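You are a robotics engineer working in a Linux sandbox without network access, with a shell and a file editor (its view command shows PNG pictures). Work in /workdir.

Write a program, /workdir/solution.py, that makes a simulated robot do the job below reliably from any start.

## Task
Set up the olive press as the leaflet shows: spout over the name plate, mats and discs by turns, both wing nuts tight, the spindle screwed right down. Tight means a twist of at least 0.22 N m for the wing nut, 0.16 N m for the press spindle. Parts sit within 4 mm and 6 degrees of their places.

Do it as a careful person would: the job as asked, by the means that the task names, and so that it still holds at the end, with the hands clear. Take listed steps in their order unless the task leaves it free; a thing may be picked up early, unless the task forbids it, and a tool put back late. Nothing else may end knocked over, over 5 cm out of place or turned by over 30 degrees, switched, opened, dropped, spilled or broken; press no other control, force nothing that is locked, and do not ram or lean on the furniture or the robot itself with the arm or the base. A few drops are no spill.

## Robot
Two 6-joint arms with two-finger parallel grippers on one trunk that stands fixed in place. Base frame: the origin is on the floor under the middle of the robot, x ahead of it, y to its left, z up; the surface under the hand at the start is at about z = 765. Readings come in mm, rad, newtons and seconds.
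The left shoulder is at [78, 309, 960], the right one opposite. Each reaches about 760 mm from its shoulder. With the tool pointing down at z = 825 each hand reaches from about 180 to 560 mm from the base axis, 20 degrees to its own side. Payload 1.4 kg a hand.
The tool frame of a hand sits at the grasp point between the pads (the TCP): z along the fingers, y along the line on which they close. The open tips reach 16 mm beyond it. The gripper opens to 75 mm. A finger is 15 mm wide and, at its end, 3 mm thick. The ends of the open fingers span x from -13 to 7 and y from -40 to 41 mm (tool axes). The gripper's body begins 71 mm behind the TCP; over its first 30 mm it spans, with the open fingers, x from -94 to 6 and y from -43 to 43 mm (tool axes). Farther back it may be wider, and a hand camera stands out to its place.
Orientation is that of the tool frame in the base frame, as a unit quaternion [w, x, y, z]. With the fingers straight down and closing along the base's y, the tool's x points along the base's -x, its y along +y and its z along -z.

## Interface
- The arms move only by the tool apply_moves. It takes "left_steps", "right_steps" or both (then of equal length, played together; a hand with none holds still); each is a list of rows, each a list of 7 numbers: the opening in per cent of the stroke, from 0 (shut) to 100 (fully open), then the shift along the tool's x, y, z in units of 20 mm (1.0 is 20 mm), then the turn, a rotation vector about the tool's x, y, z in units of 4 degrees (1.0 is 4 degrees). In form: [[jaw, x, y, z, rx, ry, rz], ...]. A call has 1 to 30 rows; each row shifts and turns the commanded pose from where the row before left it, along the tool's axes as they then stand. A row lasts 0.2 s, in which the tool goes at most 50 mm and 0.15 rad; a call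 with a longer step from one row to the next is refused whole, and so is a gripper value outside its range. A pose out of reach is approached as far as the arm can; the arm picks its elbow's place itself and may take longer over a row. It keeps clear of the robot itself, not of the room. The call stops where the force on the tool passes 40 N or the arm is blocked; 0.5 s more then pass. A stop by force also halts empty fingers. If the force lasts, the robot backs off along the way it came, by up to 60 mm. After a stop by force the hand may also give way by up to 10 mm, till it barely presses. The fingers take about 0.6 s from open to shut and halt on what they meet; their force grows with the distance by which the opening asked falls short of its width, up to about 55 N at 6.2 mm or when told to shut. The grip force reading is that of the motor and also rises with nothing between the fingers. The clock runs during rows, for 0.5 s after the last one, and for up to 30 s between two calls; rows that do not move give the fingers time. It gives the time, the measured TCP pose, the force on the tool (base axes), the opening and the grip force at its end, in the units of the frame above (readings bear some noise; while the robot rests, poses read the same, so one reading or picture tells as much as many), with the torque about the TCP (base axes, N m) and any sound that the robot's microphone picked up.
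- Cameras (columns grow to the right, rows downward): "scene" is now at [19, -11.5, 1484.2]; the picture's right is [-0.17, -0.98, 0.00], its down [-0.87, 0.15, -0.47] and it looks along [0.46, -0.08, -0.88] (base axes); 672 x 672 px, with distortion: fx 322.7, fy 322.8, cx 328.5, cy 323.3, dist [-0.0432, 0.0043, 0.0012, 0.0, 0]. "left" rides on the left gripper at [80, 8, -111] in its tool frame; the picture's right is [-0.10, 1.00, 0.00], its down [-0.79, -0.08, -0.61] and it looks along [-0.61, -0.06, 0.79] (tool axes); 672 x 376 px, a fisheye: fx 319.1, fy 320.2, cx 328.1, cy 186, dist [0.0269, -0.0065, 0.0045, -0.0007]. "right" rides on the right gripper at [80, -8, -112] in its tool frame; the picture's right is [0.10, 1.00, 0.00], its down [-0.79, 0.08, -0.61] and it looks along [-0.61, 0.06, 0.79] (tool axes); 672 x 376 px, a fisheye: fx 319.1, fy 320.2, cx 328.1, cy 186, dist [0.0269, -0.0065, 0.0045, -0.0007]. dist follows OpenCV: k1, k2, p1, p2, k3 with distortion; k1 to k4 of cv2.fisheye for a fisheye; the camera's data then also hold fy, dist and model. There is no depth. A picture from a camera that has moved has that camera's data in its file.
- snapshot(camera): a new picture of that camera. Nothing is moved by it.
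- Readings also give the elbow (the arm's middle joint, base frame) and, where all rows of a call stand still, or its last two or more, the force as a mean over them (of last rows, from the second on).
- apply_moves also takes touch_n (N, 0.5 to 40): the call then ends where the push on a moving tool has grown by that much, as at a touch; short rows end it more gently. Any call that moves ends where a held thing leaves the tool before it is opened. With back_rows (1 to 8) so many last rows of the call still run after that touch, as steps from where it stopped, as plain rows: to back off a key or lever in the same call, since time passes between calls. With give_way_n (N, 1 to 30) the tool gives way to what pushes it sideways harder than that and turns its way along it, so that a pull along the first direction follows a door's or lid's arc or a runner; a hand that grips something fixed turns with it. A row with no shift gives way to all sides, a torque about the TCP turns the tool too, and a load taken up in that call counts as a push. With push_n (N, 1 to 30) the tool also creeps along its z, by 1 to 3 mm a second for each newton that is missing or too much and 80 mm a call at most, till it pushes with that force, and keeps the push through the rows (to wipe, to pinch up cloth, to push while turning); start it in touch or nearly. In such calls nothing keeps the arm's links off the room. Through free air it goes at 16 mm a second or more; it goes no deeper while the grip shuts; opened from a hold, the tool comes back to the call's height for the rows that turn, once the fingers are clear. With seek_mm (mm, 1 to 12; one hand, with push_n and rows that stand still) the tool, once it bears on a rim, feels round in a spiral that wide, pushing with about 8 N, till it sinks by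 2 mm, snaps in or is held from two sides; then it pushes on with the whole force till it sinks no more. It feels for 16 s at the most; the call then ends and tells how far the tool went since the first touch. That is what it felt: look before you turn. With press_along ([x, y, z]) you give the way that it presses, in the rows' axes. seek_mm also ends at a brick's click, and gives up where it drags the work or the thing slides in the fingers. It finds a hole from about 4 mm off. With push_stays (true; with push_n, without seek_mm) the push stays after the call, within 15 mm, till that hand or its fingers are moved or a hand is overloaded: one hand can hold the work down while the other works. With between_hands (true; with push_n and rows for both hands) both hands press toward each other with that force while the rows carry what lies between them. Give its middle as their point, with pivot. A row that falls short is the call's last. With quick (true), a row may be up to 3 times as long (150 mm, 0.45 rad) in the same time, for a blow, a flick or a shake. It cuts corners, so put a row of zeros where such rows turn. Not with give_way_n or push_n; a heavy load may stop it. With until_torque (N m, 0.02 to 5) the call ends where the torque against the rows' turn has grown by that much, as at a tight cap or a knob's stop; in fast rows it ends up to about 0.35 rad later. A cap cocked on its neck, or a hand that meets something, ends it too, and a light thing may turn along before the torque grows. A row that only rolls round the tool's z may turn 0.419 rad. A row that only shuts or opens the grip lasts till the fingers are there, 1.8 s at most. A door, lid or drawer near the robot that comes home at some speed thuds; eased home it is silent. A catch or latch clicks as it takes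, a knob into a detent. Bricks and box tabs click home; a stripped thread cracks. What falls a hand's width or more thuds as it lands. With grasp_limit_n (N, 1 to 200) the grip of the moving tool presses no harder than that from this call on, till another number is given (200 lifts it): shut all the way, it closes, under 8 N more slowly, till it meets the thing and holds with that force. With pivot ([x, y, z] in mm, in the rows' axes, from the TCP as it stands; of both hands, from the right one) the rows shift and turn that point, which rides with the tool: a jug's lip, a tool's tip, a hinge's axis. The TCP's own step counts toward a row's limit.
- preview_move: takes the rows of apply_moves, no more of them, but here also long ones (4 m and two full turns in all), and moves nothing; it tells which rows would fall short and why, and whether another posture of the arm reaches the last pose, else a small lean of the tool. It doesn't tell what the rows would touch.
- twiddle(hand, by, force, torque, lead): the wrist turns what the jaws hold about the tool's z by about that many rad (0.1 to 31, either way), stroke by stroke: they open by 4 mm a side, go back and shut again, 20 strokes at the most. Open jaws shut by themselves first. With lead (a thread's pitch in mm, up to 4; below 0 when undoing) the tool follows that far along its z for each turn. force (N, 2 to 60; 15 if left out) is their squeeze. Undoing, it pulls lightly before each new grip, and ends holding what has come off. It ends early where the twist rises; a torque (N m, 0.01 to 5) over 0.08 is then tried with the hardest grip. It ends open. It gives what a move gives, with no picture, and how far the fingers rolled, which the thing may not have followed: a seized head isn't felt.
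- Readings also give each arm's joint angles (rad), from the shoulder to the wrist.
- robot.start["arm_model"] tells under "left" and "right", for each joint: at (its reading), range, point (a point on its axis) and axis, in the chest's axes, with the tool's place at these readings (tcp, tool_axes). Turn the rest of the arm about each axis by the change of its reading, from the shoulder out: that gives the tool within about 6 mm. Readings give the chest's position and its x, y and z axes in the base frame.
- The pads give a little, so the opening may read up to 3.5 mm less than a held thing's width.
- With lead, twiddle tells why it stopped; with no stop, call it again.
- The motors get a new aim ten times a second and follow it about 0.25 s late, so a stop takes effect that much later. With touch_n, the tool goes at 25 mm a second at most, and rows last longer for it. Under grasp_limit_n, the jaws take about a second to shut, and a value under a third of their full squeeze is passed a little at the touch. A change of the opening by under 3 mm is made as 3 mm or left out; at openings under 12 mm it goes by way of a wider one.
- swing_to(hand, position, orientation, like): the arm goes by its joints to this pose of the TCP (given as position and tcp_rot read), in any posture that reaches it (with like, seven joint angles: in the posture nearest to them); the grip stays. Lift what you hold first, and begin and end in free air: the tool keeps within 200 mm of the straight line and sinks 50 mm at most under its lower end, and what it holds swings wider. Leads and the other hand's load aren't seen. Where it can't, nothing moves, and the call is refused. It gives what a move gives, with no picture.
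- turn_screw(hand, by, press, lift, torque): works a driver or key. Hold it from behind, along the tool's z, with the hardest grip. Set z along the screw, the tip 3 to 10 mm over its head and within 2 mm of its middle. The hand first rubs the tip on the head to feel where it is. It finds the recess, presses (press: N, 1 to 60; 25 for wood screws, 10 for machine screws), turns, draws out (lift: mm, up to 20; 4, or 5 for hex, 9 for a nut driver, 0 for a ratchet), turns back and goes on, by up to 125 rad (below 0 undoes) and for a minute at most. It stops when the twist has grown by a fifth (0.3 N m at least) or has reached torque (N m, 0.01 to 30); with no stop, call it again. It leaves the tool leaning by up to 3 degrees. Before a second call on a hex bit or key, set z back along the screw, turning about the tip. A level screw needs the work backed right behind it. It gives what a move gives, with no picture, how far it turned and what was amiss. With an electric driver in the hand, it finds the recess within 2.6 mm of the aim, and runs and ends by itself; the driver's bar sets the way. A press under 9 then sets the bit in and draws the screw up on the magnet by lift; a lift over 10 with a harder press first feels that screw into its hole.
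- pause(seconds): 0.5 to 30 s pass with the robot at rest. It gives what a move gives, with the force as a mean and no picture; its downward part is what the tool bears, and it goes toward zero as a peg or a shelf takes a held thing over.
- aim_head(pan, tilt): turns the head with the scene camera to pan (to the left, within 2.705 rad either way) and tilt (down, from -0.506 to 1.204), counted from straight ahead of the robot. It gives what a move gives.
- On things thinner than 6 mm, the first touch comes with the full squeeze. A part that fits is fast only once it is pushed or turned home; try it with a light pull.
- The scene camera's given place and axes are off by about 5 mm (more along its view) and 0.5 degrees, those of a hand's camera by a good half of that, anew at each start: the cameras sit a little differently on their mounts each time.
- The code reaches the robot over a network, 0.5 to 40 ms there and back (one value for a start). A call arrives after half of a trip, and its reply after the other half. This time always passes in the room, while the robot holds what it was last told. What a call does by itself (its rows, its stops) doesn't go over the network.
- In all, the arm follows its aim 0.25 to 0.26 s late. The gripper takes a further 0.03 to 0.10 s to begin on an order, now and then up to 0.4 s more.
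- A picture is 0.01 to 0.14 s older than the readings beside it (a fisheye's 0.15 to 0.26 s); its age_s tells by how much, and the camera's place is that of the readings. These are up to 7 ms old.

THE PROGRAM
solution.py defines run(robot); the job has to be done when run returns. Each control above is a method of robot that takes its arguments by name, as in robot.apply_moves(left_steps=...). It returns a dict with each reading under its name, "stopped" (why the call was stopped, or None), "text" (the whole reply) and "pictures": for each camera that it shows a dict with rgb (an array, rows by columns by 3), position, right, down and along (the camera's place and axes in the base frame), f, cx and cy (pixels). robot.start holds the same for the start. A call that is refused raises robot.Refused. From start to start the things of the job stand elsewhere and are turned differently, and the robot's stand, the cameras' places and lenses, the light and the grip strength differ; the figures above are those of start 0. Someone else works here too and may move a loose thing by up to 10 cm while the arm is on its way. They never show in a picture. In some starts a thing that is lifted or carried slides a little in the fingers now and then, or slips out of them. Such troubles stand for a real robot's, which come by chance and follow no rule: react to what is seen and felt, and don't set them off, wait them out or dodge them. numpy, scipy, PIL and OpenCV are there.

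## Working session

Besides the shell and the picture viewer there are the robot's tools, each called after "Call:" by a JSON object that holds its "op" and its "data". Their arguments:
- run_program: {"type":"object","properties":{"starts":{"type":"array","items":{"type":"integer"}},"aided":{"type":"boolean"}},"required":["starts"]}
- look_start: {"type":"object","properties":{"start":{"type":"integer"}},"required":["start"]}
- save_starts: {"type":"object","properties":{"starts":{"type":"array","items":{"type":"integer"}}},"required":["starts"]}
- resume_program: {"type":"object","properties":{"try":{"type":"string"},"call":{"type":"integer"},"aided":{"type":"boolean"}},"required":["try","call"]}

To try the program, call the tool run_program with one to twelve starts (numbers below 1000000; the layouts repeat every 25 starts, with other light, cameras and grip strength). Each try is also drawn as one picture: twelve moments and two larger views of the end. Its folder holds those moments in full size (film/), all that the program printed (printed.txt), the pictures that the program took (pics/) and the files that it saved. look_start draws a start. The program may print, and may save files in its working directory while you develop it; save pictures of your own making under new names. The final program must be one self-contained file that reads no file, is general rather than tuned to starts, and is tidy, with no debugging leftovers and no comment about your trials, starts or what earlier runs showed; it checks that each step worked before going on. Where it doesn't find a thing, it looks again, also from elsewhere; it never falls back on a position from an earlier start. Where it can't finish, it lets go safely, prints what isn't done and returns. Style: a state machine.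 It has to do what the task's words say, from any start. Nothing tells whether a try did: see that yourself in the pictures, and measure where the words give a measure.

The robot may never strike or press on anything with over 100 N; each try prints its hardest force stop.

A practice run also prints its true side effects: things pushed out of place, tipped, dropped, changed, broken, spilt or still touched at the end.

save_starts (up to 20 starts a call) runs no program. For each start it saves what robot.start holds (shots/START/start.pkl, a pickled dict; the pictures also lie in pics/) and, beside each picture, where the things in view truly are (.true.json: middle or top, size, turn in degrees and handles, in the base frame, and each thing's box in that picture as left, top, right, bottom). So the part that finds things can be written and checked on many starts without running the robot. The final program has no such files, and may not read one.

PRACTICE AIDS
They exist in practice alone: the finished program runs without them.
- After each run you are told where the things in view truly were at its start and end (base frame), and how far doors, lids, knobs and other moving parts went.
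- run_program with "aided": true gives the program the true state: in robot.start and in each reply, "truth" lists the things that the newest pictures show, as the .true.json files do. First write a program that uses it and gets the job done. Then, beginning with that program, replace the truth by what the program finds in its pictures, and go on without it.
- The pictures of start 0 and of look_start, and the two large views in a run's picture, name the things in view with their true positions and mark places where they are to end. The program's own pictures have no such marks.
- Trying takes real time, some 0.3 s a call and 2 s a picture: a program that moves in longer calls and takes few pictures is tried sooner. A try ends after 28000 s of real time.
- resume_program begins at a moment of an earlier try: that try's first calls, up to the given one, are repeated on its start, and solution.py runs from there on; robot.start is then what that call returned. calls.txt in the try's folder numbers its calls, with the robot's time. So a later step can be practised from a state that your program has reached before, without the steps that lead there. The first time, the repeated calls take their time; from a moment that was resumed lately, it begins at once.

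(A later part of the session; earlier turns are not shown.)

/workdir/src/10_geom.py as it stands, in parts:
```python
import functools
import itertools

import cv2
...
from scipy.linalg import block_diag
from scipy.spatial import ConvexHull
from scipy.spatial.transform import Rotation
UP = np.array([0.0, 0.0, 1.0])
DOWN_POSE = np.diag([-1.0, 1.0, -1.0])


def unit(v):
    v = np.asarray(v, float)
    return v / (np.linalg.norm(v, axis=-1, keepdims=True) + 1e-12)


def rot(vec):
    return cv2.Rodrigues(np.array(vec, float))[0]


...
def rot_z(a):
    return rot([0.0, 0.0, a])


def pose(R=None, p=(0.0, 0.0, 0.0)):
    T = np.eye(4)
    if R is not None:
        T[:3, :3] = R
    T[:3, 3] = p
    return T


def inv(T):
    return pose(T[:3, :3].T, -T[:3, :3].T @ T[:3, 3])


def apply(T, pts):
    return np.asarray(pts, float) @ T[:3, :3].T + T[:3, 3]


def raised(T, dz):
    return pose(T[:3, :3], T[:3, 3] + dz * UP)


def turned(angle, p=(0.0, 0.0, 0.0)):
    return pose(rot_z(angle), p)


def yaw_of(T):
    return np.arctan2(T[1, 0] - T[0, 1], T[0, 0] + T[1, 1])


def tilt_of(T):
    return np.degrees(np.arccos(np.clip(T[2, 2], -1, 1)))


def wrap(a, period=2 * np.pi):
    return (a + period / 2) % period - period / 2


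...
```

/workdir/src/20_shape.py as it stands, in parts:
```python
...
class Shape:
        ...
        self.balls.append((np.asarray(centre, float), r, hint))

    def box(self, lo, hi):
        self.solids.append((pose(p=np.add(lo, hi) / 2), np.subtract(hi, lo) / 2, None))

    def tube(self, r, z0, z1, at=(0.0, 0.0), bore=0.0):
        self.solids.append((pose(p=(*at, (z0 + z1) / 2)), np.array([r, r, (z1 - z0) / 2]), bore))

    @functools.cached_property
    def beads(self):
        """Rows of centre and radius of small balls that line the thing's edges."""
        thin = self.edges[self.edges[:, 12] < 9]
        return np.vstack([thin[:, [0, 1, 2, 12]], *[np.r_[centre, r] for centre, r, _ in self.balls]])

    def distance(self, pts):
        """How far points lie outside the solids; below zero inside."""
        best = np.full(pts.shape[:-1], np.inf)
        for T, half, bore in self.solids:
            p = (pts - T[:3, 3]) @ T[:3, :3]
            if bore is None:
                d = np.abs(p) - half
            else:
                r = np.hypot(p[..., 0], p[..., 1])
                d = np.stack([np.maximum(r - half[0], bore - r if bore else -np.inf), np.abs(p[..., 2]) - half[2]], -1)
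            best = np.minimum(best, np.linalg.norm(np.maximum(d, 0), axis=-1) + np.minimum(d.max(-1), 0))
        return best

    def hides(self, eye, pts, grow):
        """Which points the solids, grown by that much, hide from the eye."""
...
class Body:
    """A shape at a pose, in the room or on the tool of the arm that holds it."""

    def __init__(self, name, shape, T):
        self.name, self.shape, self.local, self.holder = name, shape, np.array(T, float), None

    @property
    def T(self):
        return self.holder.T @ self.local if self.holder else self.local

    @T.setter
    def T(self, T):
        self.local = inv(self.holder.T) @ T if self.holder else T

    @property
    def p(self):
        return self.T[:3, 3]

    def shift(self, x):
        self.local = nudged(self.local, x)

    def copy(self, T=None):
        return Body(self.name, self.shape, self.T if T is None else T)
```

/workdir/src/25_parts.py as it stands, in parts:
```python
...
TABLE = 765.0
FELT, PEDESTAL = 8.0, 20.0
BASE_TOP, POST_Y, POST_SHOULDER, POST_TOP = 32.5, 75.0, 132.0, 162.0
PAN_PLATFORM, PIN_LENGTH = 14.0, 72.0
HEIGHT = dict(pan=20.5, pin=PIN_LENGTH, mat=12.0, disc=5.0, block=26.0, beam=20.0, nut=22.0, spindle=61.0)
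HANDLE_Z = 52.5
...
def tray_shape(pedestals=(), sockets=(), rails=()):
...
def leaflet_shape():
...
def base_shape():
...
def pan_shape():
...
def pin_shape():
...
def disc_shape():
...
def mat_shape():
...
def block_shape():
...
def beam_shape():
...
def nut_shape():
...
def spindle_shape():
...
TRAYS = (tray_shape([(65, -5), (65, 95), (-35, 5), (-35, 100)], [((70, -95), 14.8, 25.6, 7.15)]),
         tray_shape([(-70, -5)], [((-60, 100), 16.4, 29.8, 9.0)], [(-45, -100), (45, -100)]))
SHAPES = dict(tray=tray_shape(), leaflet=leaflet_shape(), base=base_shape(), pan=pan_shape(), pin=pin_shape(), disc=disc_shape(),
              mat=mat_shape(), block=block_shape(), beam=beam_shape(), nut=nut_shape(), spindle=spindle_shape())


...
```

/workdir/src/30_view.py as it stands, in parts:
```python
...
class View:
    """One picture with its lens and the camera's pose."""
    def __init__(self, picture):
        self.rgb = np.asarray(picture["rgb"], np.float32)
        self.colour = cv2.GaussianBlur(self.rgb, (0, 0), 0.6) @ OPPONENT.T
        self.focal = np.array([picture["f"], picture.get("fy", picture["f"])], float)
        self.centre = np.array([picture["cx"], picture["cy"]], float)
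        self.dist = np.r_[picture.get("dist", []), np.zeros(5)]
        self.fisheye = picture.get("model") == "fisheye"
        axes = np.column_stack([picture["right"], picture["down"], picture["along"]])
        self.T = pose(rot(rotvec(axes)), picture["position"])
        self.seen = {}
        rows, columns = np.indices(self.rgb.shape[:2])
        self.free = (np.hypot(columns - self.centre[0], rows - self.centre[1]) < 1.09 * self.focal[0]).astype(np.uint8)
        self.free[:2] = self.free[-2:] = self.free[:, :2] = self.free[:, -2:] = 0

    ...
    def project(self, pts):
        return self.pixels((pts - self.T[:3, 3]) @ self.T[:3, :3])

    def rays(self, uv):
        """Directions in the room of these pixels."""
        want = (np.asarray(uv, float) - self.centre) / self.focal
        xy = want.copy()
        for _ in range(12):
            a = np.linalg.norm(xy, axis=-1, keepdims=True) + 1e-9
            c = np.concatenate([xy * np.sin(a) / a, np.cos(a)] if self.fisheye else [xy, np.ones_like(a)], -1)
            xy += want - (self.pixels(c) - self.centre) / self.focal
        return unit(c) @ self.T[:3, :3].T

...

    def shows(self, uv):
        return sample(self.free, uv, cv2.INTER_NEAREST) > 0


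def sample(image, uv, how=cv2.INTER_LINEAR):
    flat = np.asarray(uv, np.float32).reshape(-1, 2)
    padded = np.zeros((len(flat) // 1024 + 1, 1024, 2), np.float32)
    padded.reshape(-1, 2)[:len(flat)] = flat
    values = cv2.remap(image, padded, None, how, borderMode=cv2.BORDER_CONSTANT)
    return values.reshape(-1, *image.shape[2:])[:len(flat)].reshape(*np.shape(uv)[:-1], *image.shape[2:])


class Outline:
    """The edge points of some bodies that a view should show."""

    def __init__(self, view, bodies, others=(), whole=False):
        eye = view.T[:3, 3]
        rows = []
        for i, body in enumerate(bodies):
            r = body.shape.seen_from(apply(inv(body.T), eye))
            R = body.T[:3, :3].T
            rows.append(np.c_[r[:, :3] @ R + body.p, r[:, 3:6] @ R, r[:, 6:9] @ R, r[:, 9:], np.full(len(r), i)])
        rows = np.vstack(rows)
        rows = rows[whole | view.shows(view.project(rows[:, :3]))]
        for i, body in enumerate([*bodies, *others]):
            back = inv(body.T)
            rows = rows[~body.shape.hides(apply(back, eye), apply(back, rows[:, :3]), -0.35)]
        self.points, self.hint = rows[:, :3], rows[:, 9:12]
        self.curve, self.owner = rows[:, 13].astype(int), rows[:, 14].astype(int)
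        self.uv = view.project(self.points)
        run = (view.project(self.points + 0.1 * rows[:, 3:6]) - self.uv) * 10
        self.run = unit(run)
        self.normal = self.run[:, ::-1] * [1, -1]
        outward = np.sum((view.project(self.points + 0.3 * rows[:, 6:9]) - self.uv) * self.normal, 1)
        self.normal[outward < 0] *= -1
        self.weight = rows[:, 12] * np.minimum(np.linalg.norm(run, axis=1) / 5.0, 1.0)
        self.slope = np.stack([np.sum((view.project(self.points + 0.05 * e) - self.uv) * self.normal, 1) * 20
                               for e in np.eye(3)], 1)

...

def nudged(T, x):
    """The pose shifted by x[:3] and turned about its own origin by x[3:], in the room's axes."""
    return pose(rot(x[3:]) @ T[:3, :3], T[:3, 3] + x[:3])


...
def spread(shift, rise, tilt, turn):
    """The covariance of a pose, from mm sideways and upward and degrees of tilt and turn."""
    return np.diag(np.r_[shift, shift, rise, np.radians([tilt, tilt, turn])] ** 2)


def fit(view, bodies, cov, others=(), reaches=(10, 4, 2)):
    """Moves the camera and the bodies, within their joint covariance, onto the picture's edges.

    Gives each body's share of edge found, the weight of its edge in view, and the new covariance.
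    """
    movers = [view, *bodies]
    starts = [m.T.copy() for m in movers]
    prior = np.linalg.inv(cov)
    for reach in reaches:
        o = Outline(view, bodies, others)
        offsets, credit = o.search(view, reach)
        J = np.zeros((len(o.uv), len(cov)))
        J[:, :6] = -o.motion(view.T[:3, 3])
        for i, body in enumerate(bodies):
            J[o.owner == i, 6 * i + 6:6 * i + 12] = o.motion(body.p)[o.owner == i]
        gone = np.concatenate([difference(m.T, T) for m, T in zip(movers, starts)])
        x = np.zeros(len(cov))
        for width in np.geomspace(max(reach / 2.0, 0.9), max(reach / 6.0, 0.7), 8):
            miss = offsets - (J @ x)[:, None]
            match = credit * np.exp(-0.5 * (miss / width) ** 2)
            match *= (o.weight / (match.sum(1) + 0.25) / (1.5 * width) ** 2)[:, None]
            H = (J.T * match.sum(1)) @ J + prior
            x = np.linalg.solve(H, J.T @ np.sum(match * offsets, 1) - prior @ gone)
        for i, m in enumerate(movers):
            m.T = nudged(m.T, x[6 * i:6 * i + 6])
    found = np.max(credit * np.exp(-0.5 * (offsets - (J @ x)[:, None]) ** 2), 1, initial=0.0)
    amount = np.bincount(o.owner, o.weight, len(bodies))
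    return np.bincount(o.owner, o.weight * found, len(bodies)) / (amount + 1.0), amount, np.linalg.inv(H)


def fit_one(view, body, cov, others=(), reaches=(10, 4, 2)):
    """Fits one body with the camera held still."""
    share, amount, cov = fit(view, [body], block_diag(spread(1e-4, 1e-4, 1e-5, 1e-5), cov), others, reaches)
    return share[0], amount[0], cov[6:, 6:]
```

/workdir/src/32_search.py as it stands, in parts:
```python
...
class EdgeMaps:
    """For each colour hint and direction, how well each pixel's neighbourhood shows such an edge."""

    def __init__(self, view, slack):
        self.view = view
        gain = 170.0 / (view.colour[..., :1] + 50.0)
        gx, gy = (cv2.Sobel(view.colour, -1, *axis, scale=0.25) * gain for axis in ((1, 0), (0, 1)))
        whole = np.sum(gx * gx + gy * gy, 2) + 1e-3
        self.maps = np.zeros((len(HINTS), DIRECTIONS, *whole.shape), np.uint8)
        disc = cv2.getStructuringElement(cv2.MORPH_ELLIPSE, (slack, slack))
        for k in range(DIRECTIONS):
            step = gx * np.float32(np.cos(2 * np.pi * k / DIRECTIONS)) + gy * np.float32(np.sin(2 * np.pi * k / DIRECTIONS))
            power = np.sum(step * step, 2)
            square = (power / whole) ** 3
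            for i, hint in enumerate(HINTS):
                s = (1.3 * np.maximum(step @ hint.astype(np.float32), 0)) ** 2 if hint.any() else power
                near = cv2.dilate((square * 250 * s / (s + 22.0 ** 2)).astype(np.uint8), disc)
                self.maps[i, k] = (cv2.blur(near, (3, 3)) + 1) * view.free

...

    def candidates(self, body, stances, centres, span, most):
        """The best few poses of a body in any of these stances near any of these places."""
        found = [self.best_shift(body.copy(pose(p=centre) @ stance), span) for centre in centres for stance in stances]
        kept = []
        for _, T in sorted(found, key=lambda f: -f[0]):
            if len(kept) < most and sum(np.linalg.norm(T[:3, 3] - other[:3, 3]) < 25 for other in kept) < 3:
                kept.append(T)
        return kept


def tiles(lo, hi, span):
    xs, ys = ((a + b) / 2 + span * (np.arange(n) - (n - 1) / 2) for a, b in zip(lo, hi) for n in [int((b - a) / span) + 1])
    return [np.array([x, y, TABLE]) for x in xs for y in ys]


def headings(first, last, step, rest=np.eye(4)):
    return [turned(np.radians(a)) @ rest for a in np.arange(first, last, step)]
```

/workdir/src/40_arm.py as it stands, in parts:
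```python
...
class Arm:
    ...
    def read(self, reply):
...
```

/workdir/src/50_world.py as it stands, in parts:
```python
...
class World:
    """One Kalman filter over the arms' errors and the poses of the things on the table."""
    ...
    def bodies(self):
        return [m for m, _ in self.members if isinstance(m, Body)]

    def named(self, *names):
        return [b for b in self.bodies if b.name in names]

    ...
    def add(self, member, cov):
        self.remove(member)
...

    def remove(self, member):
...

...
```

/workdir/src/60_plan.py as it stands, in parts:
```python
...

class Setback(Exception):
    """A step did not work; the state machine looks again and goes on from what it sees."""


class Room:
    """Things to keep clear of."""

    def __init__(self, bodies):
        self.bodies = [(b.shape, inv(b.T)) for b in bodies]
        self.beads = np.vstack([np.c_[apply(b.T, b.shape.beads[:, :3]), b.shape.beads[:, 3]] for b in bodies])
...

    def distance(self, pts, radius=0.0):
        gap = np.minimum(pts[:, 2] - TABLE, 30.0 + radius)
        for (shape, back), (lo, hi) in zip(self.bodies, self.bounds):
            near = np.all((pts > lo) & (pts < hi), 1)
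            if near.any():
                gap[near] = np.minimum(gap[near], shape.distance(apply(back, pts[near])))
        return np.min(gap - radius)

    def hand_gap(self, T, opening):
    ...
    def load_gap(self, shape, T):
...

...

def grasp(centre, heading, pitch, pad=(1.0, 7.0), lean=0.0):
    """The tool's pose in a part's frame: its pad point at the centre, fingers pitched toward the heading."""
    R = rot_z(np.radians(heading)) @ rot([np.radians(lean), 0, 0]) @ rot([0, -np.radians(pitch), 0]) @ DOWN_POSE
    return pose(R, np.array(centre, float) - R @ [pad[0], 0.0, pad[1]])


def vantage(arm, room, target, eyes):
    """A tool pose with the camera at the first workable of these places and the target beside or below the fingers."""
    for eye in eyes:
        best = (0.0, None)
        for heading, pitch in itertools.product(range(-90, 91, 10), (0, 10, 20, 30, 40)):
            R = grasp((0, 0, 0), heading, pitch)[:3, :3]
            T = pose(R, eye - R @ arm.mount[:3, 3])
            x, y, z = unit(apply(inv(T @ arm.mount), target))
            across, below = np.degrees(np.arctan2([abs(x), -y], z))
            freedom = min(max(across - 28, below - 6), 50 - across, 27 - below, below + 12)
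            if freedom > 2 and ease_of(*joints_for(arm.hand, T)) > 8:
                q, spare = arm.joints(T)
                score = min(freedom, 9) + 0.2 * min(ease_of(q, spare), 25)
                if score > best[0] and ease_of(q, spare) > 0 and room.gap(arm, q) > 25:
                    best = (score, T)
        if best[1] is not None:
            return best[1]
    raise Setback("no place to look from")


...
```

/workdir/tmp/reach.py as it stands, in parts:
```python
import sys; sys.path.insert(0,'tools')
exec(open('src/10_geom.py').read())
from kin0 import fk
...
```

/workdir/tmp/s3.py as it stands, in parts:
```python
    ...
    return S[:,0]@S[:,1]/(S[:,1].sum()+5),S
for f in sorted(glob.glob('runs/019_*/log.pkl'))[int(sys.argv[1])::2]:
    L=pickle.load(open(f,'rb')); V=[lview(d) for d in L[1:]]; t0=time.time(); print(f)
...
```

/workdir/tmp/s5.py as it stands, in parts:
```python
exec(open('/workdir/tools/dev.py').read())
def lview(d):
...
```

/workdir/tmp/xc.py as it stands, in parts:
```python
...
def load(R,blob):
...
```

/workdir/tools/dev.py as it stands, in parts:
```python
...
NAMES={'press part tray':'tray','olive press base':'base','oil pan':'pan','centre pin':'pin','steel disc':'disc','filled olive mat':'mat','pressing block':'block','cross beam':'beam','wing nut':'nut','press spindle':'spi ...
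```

View /workdir/tmp/m.png

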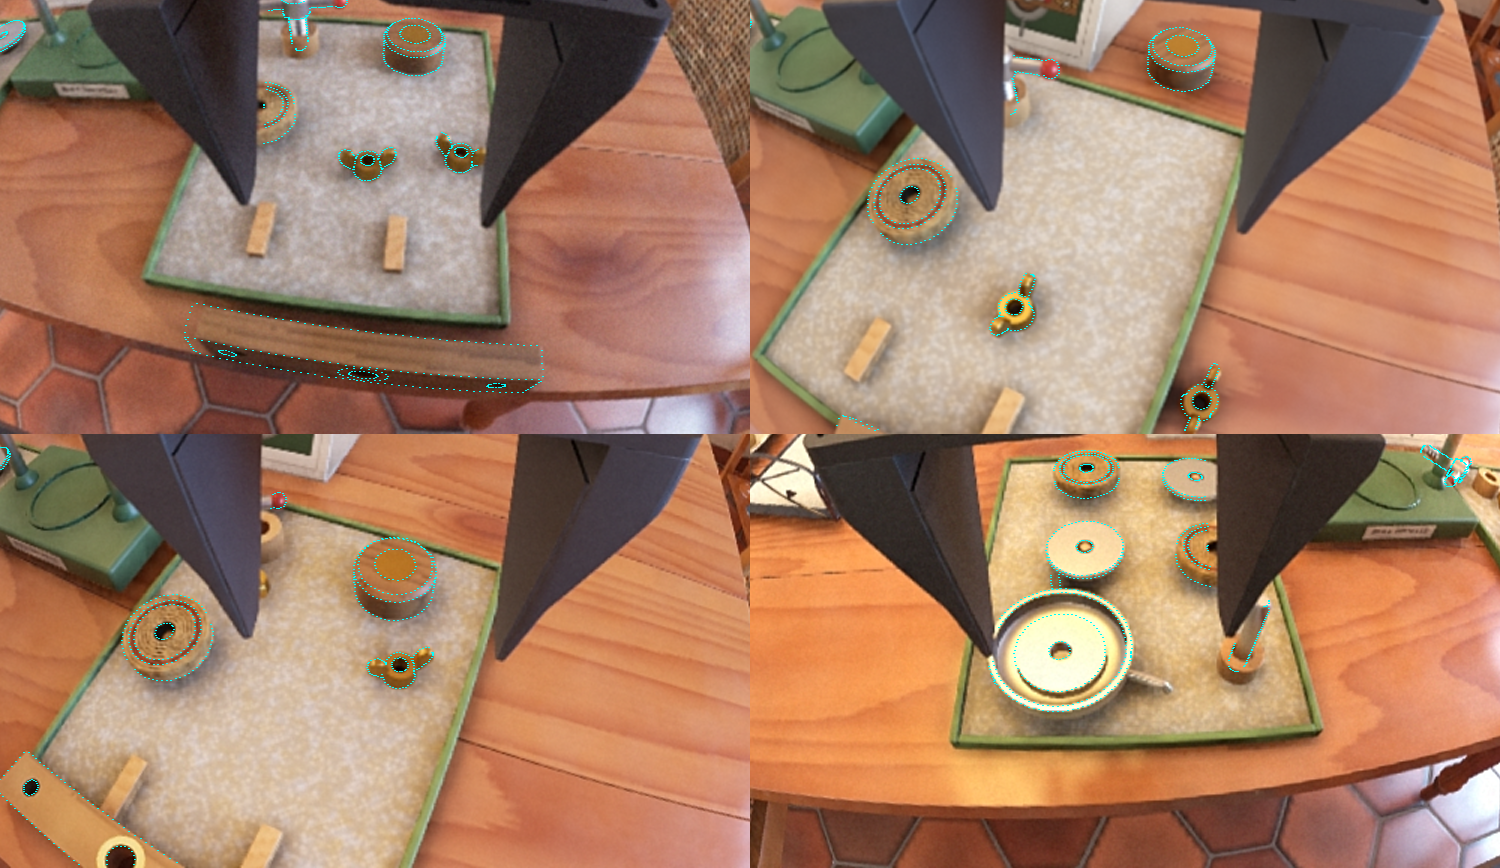

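```bash
cd /workdir && python3 - <<'E'
s=open('src/20_shape.py').read()
s=s.replace('''    def distance(self, pts):
        """How far points lie outside''','''    @functools.cached_property
    def core(self):
        """Points strewn through the solids."""
        pts = np.random.default_rng(0).uniform(self.beads[:, :3].min(0) - 6, self.beads[:, :3].max(0) + 6, (4000, 3))
        return pts[self.distance(pts) < -1][:80]

    def distance(self, pts):
        """How far points lie outside''')
s=s.replace('''    def shift(self, x):
        self.local''','''    @property
    def core(self):
        return apply(self.T, self.shape.core)

    def shift(self, x):
        self.local''')
open('src/20_shape.py','w').write(s)

s=open('src/10_geom.py').read()
s=s.replace('''import functools
import itertools
''','''import collections
import functools
import itertools
''').replace("import ConvexHull","import ConvexHull, Delaunay")
s=s.replace('''def unit(v):''','''class Setback(Exception):
    """A step did not work; the state machine looks again and goes on from what it sees."""


class Interrupted(Setback):
    """A move ended early."""


def unit(v):''')
s=s.replace('''def raised(T, dz):
    return pose(T[:3, :3], T[:3, 3] + dz * UP)
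''','''def moved(T, shift):
    return pose(p=shift) @ T


def raised(T, dz):
    return moved(T, dz * UP)
''')
s=s.replace('''def wrap(''','''def level(T):
    return turned(yaw_of(T), T[:3, 3])


def headings(first, last, step, rest=np.eye(4)):
    return np.array([turned(np.radians(a)) @ rest for a in np.arange(first, last, step)])


def grasp(centre, heading, pitch, lean=0.0, pad=PAD):
    """The tool's pose with this point of its pads at the centre and its fingers pitched toward the heading."""
    R = rot_z(np.radians(heading)) @ rot([np.radians(lean), 0, 0]) @ rot([0, -np.radians(pitch), 0]) @ DOWN_POSE
    return pose(R, np.array(centre, float) - R @ pad)


def wrap(''')
s=s.replace("DOWN_POSE = np.diag([-1.0, 1.0, -1.0])","DOWN_POSE = np.diag([-1.0, 1.0, -1.0])\nPAD = (1.0, 0.0, 7.0)")
v=open('src/30_view.py').read()
a=v.index('def nudged'); b=v.index('def fit(')
s=s.replace('def wrap(',v[a:b]+'def wrap(')
open('src/30_view.py','w').write(v[:a]+v[b:])
open('src/10_geom.py','w').write(s)

s=open('src/25_parts.py').read()
s=s[:s.index('SHAPES = dict')]+'''SHAPES = dict(tray=tray_shape(), leaflet=leaflet_shape(), base=base_shape(), pan=pan_shape(), pin=pin_shape(), disc=disc_shape(),
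              mat=mat_shape(), block=block_shape(), beam=beam_shape(), nut=nut_shape(), spindle=spindle_shape())
'''
open('src/25_parts.py','w').write(s)
s=open('src/32_search.py').read()
open('src/32_search.py','w').write(s[:s.index('\n\ndef headings')])
E
cat > src/27_handling.py <<'E'


# ------------------------------------------------------------------ how each part lies and is held

Grip = collections.namedtuple("Grip", "T width cost firm", defaults=(0.0, False))
Rest = collections.namedtuple("Rest", "T period step steady", defaults=(1, 1, True))
Part = collections.namedtuple("Part", "weight squeeze tint turns rests grips twist", defaults=(0,))
Thread = collections.namedtuple("Thread", "lead torque grips")

ROUND, TWOFOLD = headings(0, 360, 10), headings(0, 360, 180)
SHALLOW = ((PAD, 0.0), ((1.0, 0.0, 9.5), 2.0), ((4.0, 0.0, 10.5), 4.0))
# Colours beside the felt's, as logarithms of red over green and green over blue, and how far each may be off.
STEEL, WOOD, STRAW, BRASS = (-0.01, -0.05, 0.13, 0.17), (0.22, 0.27, 0.1, 0.15), (0.15, 0.25, 0.13, 0.17), (0.26, 0.7, 0.18, 0.32)


def tipped(about_x, about_y, middle):
    """The turn of a part about a point of its axis, in degrees."""
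    return raised(pose(rot(np.radians([about_x, about_y, 0]))) @ pose(p=-middle * UP), middle)


def lying(about_x, about_y, middle, height):
    return raised(tipped(about_x, about_y, middle), height - middle)


def round_grips(width, heights, ways=(0,)):
    return [Grip(grasp((0, 0, z), heading, pitch), width, 0.5 * abs(z - heights[0]) + 0.05 * pitch)
            for z in heights for heading in ways for pitch in range(0, 51, 5)]


def pin_grips():
    return [Grip(grasp((0, 0, 52), 0, pitch, pad=pad), 12, cost + 0.04 * pitch)
            for pitch in range(20, 101, 5) for pad, cost in SHALLOW]


def block_grips():
    return round_grips(55.5, (14,)) + [Grip(grasp((0, 0, 12), 0, pitch), 55.5, 3) for pitch in range(60, 360, 10)]


def beam_grips():
    return [Grip(tipped(0, face, 10) @ grasp((0, y, z), 90, pitch), width, cost + (y / 45) ** 2 + 0.02 * abs(pitch - 20))
            for face, z, width, cost in ((0, 12, 32, 0), (90, 14, 20, 2), (180, 12, 32, 0), (270, 14, 20, 2))
            for y in range(-80, 81, 20) for pitch in range(-30, 81, 10)]


def nut_grips(pitches, ends_cost):
    return [Grip(grasp((0, 0, z), heading, pitch), width, cost + 0.05 * abs(pitch), firm) for pitch in pitches
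            for z, heading, width, cost, firm in ((12, 22.5, 19.5, 0, True), (12, -22.5, 19.5, 0, True), (16.5, 90, 41, ends_cost, False))]


def fallen_nut_grips():
    return [Grip(grasp((0, 0, 15), 90, pitch, pad=pad), 41, 8 + cost) for pitch in range(60, 301, 10) for pad, cost in SHALLOW]


def handle_grips():
    hub = [Grip(grasp((0, 0, 53), heading, pitch), 24, 0.1 * abs(heading) + 0.04 * abs(pitch), True)
           for heading in (0, 15, -15) for pitch in range(-10, 56, 5)]
    return hub + [Grip(grasp((x, 0, HANDLE_Z), 0, pitch, lean, (-1, 0, 8.5)), 10, 2 + 0.02 * abs(pitch) + 0.02 * abs(lean))
                  for x in (23.5, -23.5) for pitch in range(-20, 51, 10) for lean in range(-60, 61, 15)]


def shaft_grips():
    return [Grip(grasp((0, 0, z), 90, pitch, pad=(0, 0, 8)), 15, 2 + 0.03 * abs(abs(pitch) - 90))
            for pitch, z in ((70, 16), (80, 18), (90, 20), (100, 22), (110, 24), (120, 25), (-70, 29), (-80, 30), (-90, 31), (-100, 29))]


UPRIGHT = np.eye(4)
PARTS = dict(
    pan=Part(1.8, 40, STEEL, UPRIGHT[None], [Rest(UPRIGHT, 360, 30)], round_grips(58, (17, 18.5), range(0, 360, 15)), 24),
    pin=Part(0.5, 30, STEEL, np.vstack([ROUND, ROUND @ tipped(180, 0, PIN_LENGTH / 2)]),
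             [Rest(UPRIGHT, steady=False), Rest(lying(0, 90, PIN_LENGTH / 2, 6), 180, 10)], pin_grips()),
    mat=Part(0.25, 25, STRAW, ROUND, [Rest(UPRIGHT)], round_grips(59, (9.5, 11, 12.5))),
    disc=Part(1.0, 30, STEEL, ROUND, [Rest(UPRIGHT)], round_grips(59, (5, 7, 8, 9, 10, 11))),
    block=Part(0.6, 30, WOOD, ROUND, [Rest(UPRIGHT), Rest(tipped(0, 180, 13)), Rest(lying(0, 90, 13, 27.5), 360, 15)], block_grips()),
    beam=Part(1.0, 50, WOOD, TWOFOLD,
              [Rest(UPRIGHT, 180, 5), Rest(lying(0, 90, 10, 16), 360, 5), Rest(tipped(0, 180, 10), 180, 5)], beam_grips()),
    nut=Part(0.3, 25, BRASS, TWOFOLD, [Rest(UPRIGHT, 180, 15), Rest(lying(95, 0, 6, 9.5), 360, 15)],
             nut_grips(range(-10, 51, 5), 8) + fallen_nut_grips(), 48),
    spindle=Part(1.2, 45, STEEL, TWOFOLD, [Rest(UPRIGHT, 180, 10, False), Rest(lying(91, 0, 50, 12.3), 360, 10)],
                 handle_grips() + shaft_grips(), 20))
THREADS = dict(nut=Thread(1.5, 0.62, nut_grips(range(20, 56, 5), 0)), spindle=Thread(4.0, 0.52, handle_grips()))
E
python3 - <<'E'
s=open('/workdir/src/30_view.py').read()
s=s.replace('''        return sample(self.free, uv, cv2.INTER_NEAREST) > 0
''','''        return sample(self.free, uv, cv2.INTER_NEAREST) > 0

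    def sees(self, pts, others, grow=0.0):
        clear = self.shows(self.project(pts))
        for body in others:
            back = inv(body.T)
            clear[clear] = ~body.shape.hides(apply(back, self.T[:3, 3]), apply(back, pts[clear]), grow)
        return clear

    def tints(self, body, others=()):
        """The logarithms of red over green and green over blue at points of the body."""
        pts = body.core
        return -np.diff(np.log(sample(self.rgb, self.project(pts[self.sees(pts, others)])) + 12), axis=1)
''')
s=s.replace('''        rows = rows[whole | view.shows(view.project(rows[:, :3]))]
        for i, body in enumerate([*bodies, *others]):
            back = inv(body.T)
            rows = rows[~body.shape.hides(apply(back, eye), apply(back, rows[:, :3]), -0.35)]
''','''        rows = rows[whole | view.shows(view.project(rows[:, :3]))]
        rows = rows[view.unhidden(rows[:, :3], [*bodies, *others])]
''')
s=s.replace('''    def sees(self, pts, others, grow=0.0):
        clear = self.shows(self.project(pts))
        for body in others:
            back = inv(body.T)
            clear[clear] = ~body.shape.hides(apply(back, self.T[:3, 3]), apply(back, pts[clear]), grow)
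        return clear
''','''    def unhidden(self, pts, bodies):
        eye, clear = self.T[:3, 3], np.ones(len(pts), bool)
        sight = unit(pts - eye)
        for body in bodies:
            back = inv(body.T)
            to_middle = apply(body.T, body.shape.sphere[0]) - eye
            near = clear & (to_middle @ to_middle - (sight @ to_middle) ** 2 < body.shape.sphere[1] ** 2)
            if near.any():
                clear[near] = ~body.shape.hides(apply(back, eye), apply(back, pts[near]), -0.35)
        return clear
''')
s=s.replace('''        pts = body.core
        return -np.diff(np.log(sample(self.rgb, self.project(pts[self.sees(pts, others)])) + 12), axis=1)''','''        uv = self.project(body.core[self.unhidden(body.core, others)])
        return -np.diff(np.log(sample(self.rgb, uv[self.shows(uv)]) + 12), axis=1)''')
a=s.index('    def rays'); b=s.index('    def shows')
s=s[:a]+s[b:]
s=s.replace("self.seen = {}","self.seen, self.felt = {}, None")
open('/workdir/src/30_view.py','w').write(s)
s=open('/workdir/src/20_shape.py').read()
s=s.replace('''    @functools.cached_property
    def core(self):''','''    @functools.cached_property
    def sphere(self):
        """The middle and radius of a ball that holds the thing."""
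        middle = (self.edges[:, :3].min(0) + self.edges[:, :3].max(0)) / 2
        return middle, np.linalg.norm(self.beads[:, :3] - middle, axis=1).max() + 7

    @functools.cached_property
    def core(self):''')
open('/workdir/src/20_shape.py','w').write(s)
E
cat > src/55_find.py <<'E'


# ------------------------------------------------------------------ finding things

def find_furniture(view):
    """The base, the trays and the leaflet in the head camera's picture, with their joint covariance."""
    maps, found = EdgeMaps(view), []
    for name, stances, count in (("base", headings(-90, 91, 6), 1), ("tray", headings(-135, 45, 4), 2),
                                 ("leaflet", headings(-45, 46, 3), 1)):
        pattern = Body(name, SHAPES[name], np.eye(4))
        tries = [pattern.copy(T) for T in maps.candidates(pattern, stances, tiles((200, -550), (790, 550), 300), 300, 9)]
        shares = {b: fit_one(view, b, spread(8, 6, 0.5, 3), found[:1], (6, 4, 3, 2))[0] for b in tries}
        for body in sorted(tries, key=lambda b: -shares[b]):
            same = [b for b in found if b.name == name]
            if shares[body] > 0.42 and len(same) < count and all(np.linalg.norm(body.p - b.p) > 230 for b in same):
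                found.append(body)
        if name != "leaflet" and sum(b.name == name for b in found) < count:
            return None
    for body in found:
        body.T = turned(yaw_of(body.T), [*body.p[:2], TABLE])
    cov = block_diag(spread(5, 7, 0.5, 0.5), *[spread(25, 0.05, 0.02, 4)] * len(found))
    return found, fit(view, found, cov, reaches=(6, 4, 3, 2))[2][6:, 6:] + block_diag(*[spread(1, 0.01, 0.01, 0.3)] * len(found))


class Search:
    """The pictures taken in search of missing parts."""

    def __init__(self, world):
        self.world, self.views, self.maps, self.leads = world, [], {}, {}
        middles = np.array([b.p[:2] for b in world.named("tray", "base")])
        self.bounds = middles.min(0) - (210, 250), middles.max(0) + (170, 250)

    def leads_in(self, view, name):
        """Poses in which the view may show such a part."""
        if (view, name) not in self.leads:
            if view not in self.maps:
                self.maps[view] = EdgeMaps(view)
            base = self.world.named("base")[0]
            centres = [c + (FELT + 3) * UP for c in tiles(*self.bounds, 130)] + list(apply(base.T, [(0, y, BASE_TOP) for y in (-50, 50)]))
            centres = [c for c in centres if np.linalg.norm(c - view.T[:3, 3]) < 450
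                       and view.shows(view.project(np.array(tiles(c[:2] - 65, c[:2] + 65, 30)))).mean() > 0.15]
            pattern = Body(name, SHAPES[name], np.eye(4))
            self.leads[view, name] = [T for rest in PARTS[name].rests for T in self.maps[view].candidates(
                pattern, headings(0, rest.period, rest.step, rest.T), centres, 130, 6, lambda b: self.colour_share(b, [view]) > 0.25)]
        return self.leads[view, name]

    def colour_share(self, body, views):
        tint = np.array(PARTS[body.name].tint)
        tints = np.vstack([view.tints(body, self.world.bodies) - view.felt for view in views])
        return np.sum(np.linalg.norm((tints - tint[:2]) / tint[2:], axis=1) < 1) / (len(tints) + 5)

    def weigh(self, body, first):
        """Fits a lead in all views near it; gives the evidence for it and its covariance."""
        others, cov = self.world.bodies, spread(6, 8, 9, 8)
        views = sorted((v for v in self.views if v is first or np.linalg.norm(body.p - v.T[:3, 3]) < 520),
                       key=lambda v: (v is not first) * np.linalg.norm(body.p - v.T[:3, 3]))
        for view in views:
            trial = body.copy()
            share, amount, after = fit_one(view, trial, cov + spread(0.5, 0.5, 0.3, 0.3), others, (8, 5, 3, 2))
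            if share > 0.25 and amount > 8:
                body.T, cov = trial.T, after
            elif view is first:
                return 0.0, cov
        share, amount = np.array([fit_one(v, body.copy(), spread(0.7, 0.7, 1, 1), others, (2,))[:2] for v in views]).T
        colour = self.colour_share(body, views)
        return (share - 0.3) @ amount * min(colour, 0.7) * (share @ amount > 0.4 * (amount.sum() + 3) and colour > 0.35), cov

    def find(self, name, count):
        """Adds up to so many parts of this kind to the world."""
        found = []
        for view in self.views:
            for T in self.leads_in(view, name):
                body = Body(name, SHAPES[name], T)
                found.append((*self.weigh(body, view), body, view))
        for evidence, cov, body, view in sorted(found, key=lambda f: -f[0]):
            room = Room(self.world.bodies)
            if count and evidence > 1 and np.mean(room.distances(body.core) < -1) < 0.12 and room.load_gap(body.shape, body.T) < 9:
                alike = dict(pan=headings(0, 360, 5), beam=[tipped(0, 0, 10), tipped(0, 180, 10)]).get(name, [UPRIGHT])
                body.T = likeliest(self.views, [body.copy(body.T @ T) for T in alike], self.world.bodies).T
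                self.world.add(body, cov + spread(0.7, 0.7, 0.7, 2))
                count -= 1
E
python3 - <<'E'
s=open('/workdir/src/32_search.py').read()
s=s.replace("def __init__(self, view, slack):","def __init__(self, view):").replace("(slack, slack)","(5, 5)")
s=s.replace("def candidates(self, body, stances, centres, span, most):","def candidates(self, body, stances, centres, span, most, plausible=lambda body: True):")
s=s.replace('''        for _, T in sorted(found, key=lambda f: -f[0]):
            if len(kept) < most and sum(np.linalg.norm(T[:3, 3] - other[:3, 3]) < 25 for other in kept) < 3:
''','''        for score, T in sorted(found, key=lambda f: -f[0])[:60]:
            crowd = sum(np.linalg.norm(T[:3, 3] - other[:3, 3]) < 25 for other in kept)
            if score > 0.3 and len(kept) < most and crowd < 2 and plausible(body.copy(T)):
''')
s+='''

def likeliest(views, choices, others):
    """That one of several poses or shapes of a thing for which the pictures hold the most evidence."""
    def evidence(body):
        fits = [fit_one(view, body.copy(), spread(1, 1, 1, 2), others, (5, 2)) for view in views
                if np.linalg.norm(body.p - view.T[:3, 3]) < 520]
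        return sum((share - 0.25) * amount for share, amount, _ in fits)
    return max(choices, key=evidence)
'''
open('/workdir/src/32_search.py','w').write(s)
s=open('/workdir/src/60_plan.py').read()
s=s.replace('''class Setback(Exception):
    """A step did not work; the state machine looks again and goes on from what it sees."""


''','')
s=s.replace("def distance(self, pts, radius=0.0):","def distances(self, pts, radius=0.0):").replace('''        return np.min(gap - radius)
''','''        return gap - radius

    def distance(self, pts, radius=0.0):
        return self.distances(pts, radius).min()
''')
a=s.index('def grasp('); b=s.index('def vantage(')
s=s[:a]+s[b:]
open('/workdir/src/60_plan.py','w').write(s)
E
cat > tmp/s6.py <<'E'
exec(open('/workdir/tools/dev.py').read())
def lview(d):
    v=View(d['pic']); v.T=d['T']; v.free=np.unpackbits(d['free']).reshape(v.free.shape); return v
for f in sorted(glob.glob('runs/019_*/log.pkl'))[int(sys.argv[1])::2]:
    L=pickle.load(open(f,'rb')); V=[lview(d) for d in L[1:]]; t0=time.time(); tr=L[0]['truth']; W=World([])
    F,cov=find_furniture(View(L[0]['pic']))
    for n,T in L[6]['bodies']:
        b=Body(n,SHAPES[n],T)
        if n=='tray': b=likeliest(V[:2] if T[1,3]<-60 else V[3:5],[Body(n,s,T@S) for s in TRAYS for S in TWOFOLD],[]); assert b.shape is TRAYS[int(T[1,3]<-60)] and yaw_of(b.T)<0
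        W.add(b,np.eye(6))
    W.add(F[3].copy(moved(F[3].T,W.named('base')[0].p-F[0].p)),np.eye(6))
    for v in V: v.felt=np.median(np.vstack([v.tints(b) for b in W.named('tray')]),0)
    S=Search(W); S.views=V; out=f[9:16]; log=[]; w0=S.weigh
    def weigh(b,v): r=w0(b,v); log.append((r[0],b)); return r
    S.weigh=weigh
    for k,n in(('pan',1),('mat',3),('spindle',1),('nut',2),('block',1),('beam',1),('disc',2),('pin',1)):
        S.find(k,n); out+=' |'+k
        for b in W.named(k):
            c=apply(b.T,[-15*(k=='pan'),0,HEIGHT[k]/2]); t=min([t for t in tr if NAMES.get(t['name'])==k],key=lambda t:np.linalg.norm(c-t['centre']))
            out+=' %d(%.0f,%.0f)'%([e for e,x in log if x is b][0],np.linalg.norm(c-t['centre']),tilt_of(b.T)-t['tilt'])
    t1=time.time()-t0; out+='  FALSE:'
    for k in PARTS:
        n=len(W.bodies); S.find(k,1)
        if len(W.bodies)>n: b=W.bodies[-1]; out+=' %s %d %s'%(k,[e for e,x in log if x is b][0],b.core.mean(0).round()); W.remove(b)
    print(out,'t%d'%t1,flush=True)
E
export OMP_NUM_THREADS=1 OPENBLAS_NUM_THREADS=1; (timeout 570 python3 tmp/s6.py 0 > tmp/s3a.out 2>&1 &  timeout 570 python3 tmp/s6.py 1 > tmp/s3b.out 2>&1; wait); cat tmp/s3a.out tmp/s3b.out
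```

```text
start25 |pan 87(1,0) |mat 39(0,1) 24(2,2) 20(1,2) |spindle 20(3,-2) |nut 12(1,3) 11(1,4) |block 18(1,1) |beam 95(1,1) |disc 23(1,1) 17(1,0) |pin 17(229,90)  FALSE: pin 8 [648. 122. 772.] beam 7 [257. 369. 799.] t38
start28 |pan 89(1,0) |mat 45(1,1) 24(1,1) 23(2,2) |spindle 31(2,4) |nut 12(0,2) 10(1,2) |block 21(1,1) |beam 37(12,0) |disc 21(1,1) 21(2,1) |pin 14(221,90)  FALSE: pan 3 [ 669. -187.  775.] pin 9 [588. 467. 777.] disc 2 [ 203. -537.  775.] beam 11 [263. 351. 794.] t37
start30 |pan 94(1,1) |mat 50(0,0) 30(1,1) 15(2,2) |spindle 22(2,3) |nut 10(0,2) 8(1,3) |block 23(1,1) |beam 28(649,86) |disc 27(1,1) 25(1,1) |pin 13(218,91)  FALSE: pan 5 [752. 148. 773.] pin 9 [653. 514. 777.] disc 7 [572. 174. 784.] t45
start37 |pan 101(1,1) |mat 49(1,1) 27(1,1) 22(1,2) |spindle 29(2,5) |nut 11(1,3) 8(2,4) |block 25(1,1) |beam 31(5,148) |disc 27(2,1) 26(1,2) |pin 10(418,93)  FALSE: pan 6 [645.  95. 771.] pin 8 [619. 118. 774.] beam 20 [ 252. -285.  798.] t45
start41 |pan 115(1,0) |mat 47(0,1) 29(2,2) 27(1,1) |spindle 31(1,4) |nut 14(1,1) 10(1,5) |block 25(1,1) |beam 69(0,-0) |disc 24(1,1) 24(1,2) |pin 10(231,91)  FALSE: pin 9 [653. 513. 777.] beam 20 [299. 317. 802.] spindle 6 [ 679. -182.  821.] t45
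start45 |pan 70(1,0) |mat 41(1,1) 32(1,2) 26(1,2) |spindle 17(1,-2) |nut 12(1,3) 4(4,1) |block 25(0,1) |beam 73(1,-1) |disc 27(1,1) 27(1,1) |pin 9(297,95)  FALSE: pan 2 [677. -78. 780.] pin 9 [444. -80. 799.] beam 26 [264. 335. 788.] spindle 4 [ 634. -196.  820.] t47
Traceback (most recent call last):
  File "/workdir/tmp/s6.py", line 9, in <module>
    if n=='tray': b=likeliest(V[:2] if T[1,3]<-60 else V[3:5],[Body(n,s,T@S) for s in TRAYS for S in TWOFOLD],[]); assert b.shape is TRAYS[int(T[1,3]<-60)] and yaw_of(b.T)<0
                                                                                                                          ^^^^^^^^^^^^^^^^^^^^^^^^^^^^^^^^^^^^^^^^^^^^^^^^^^^
AssertionError
```

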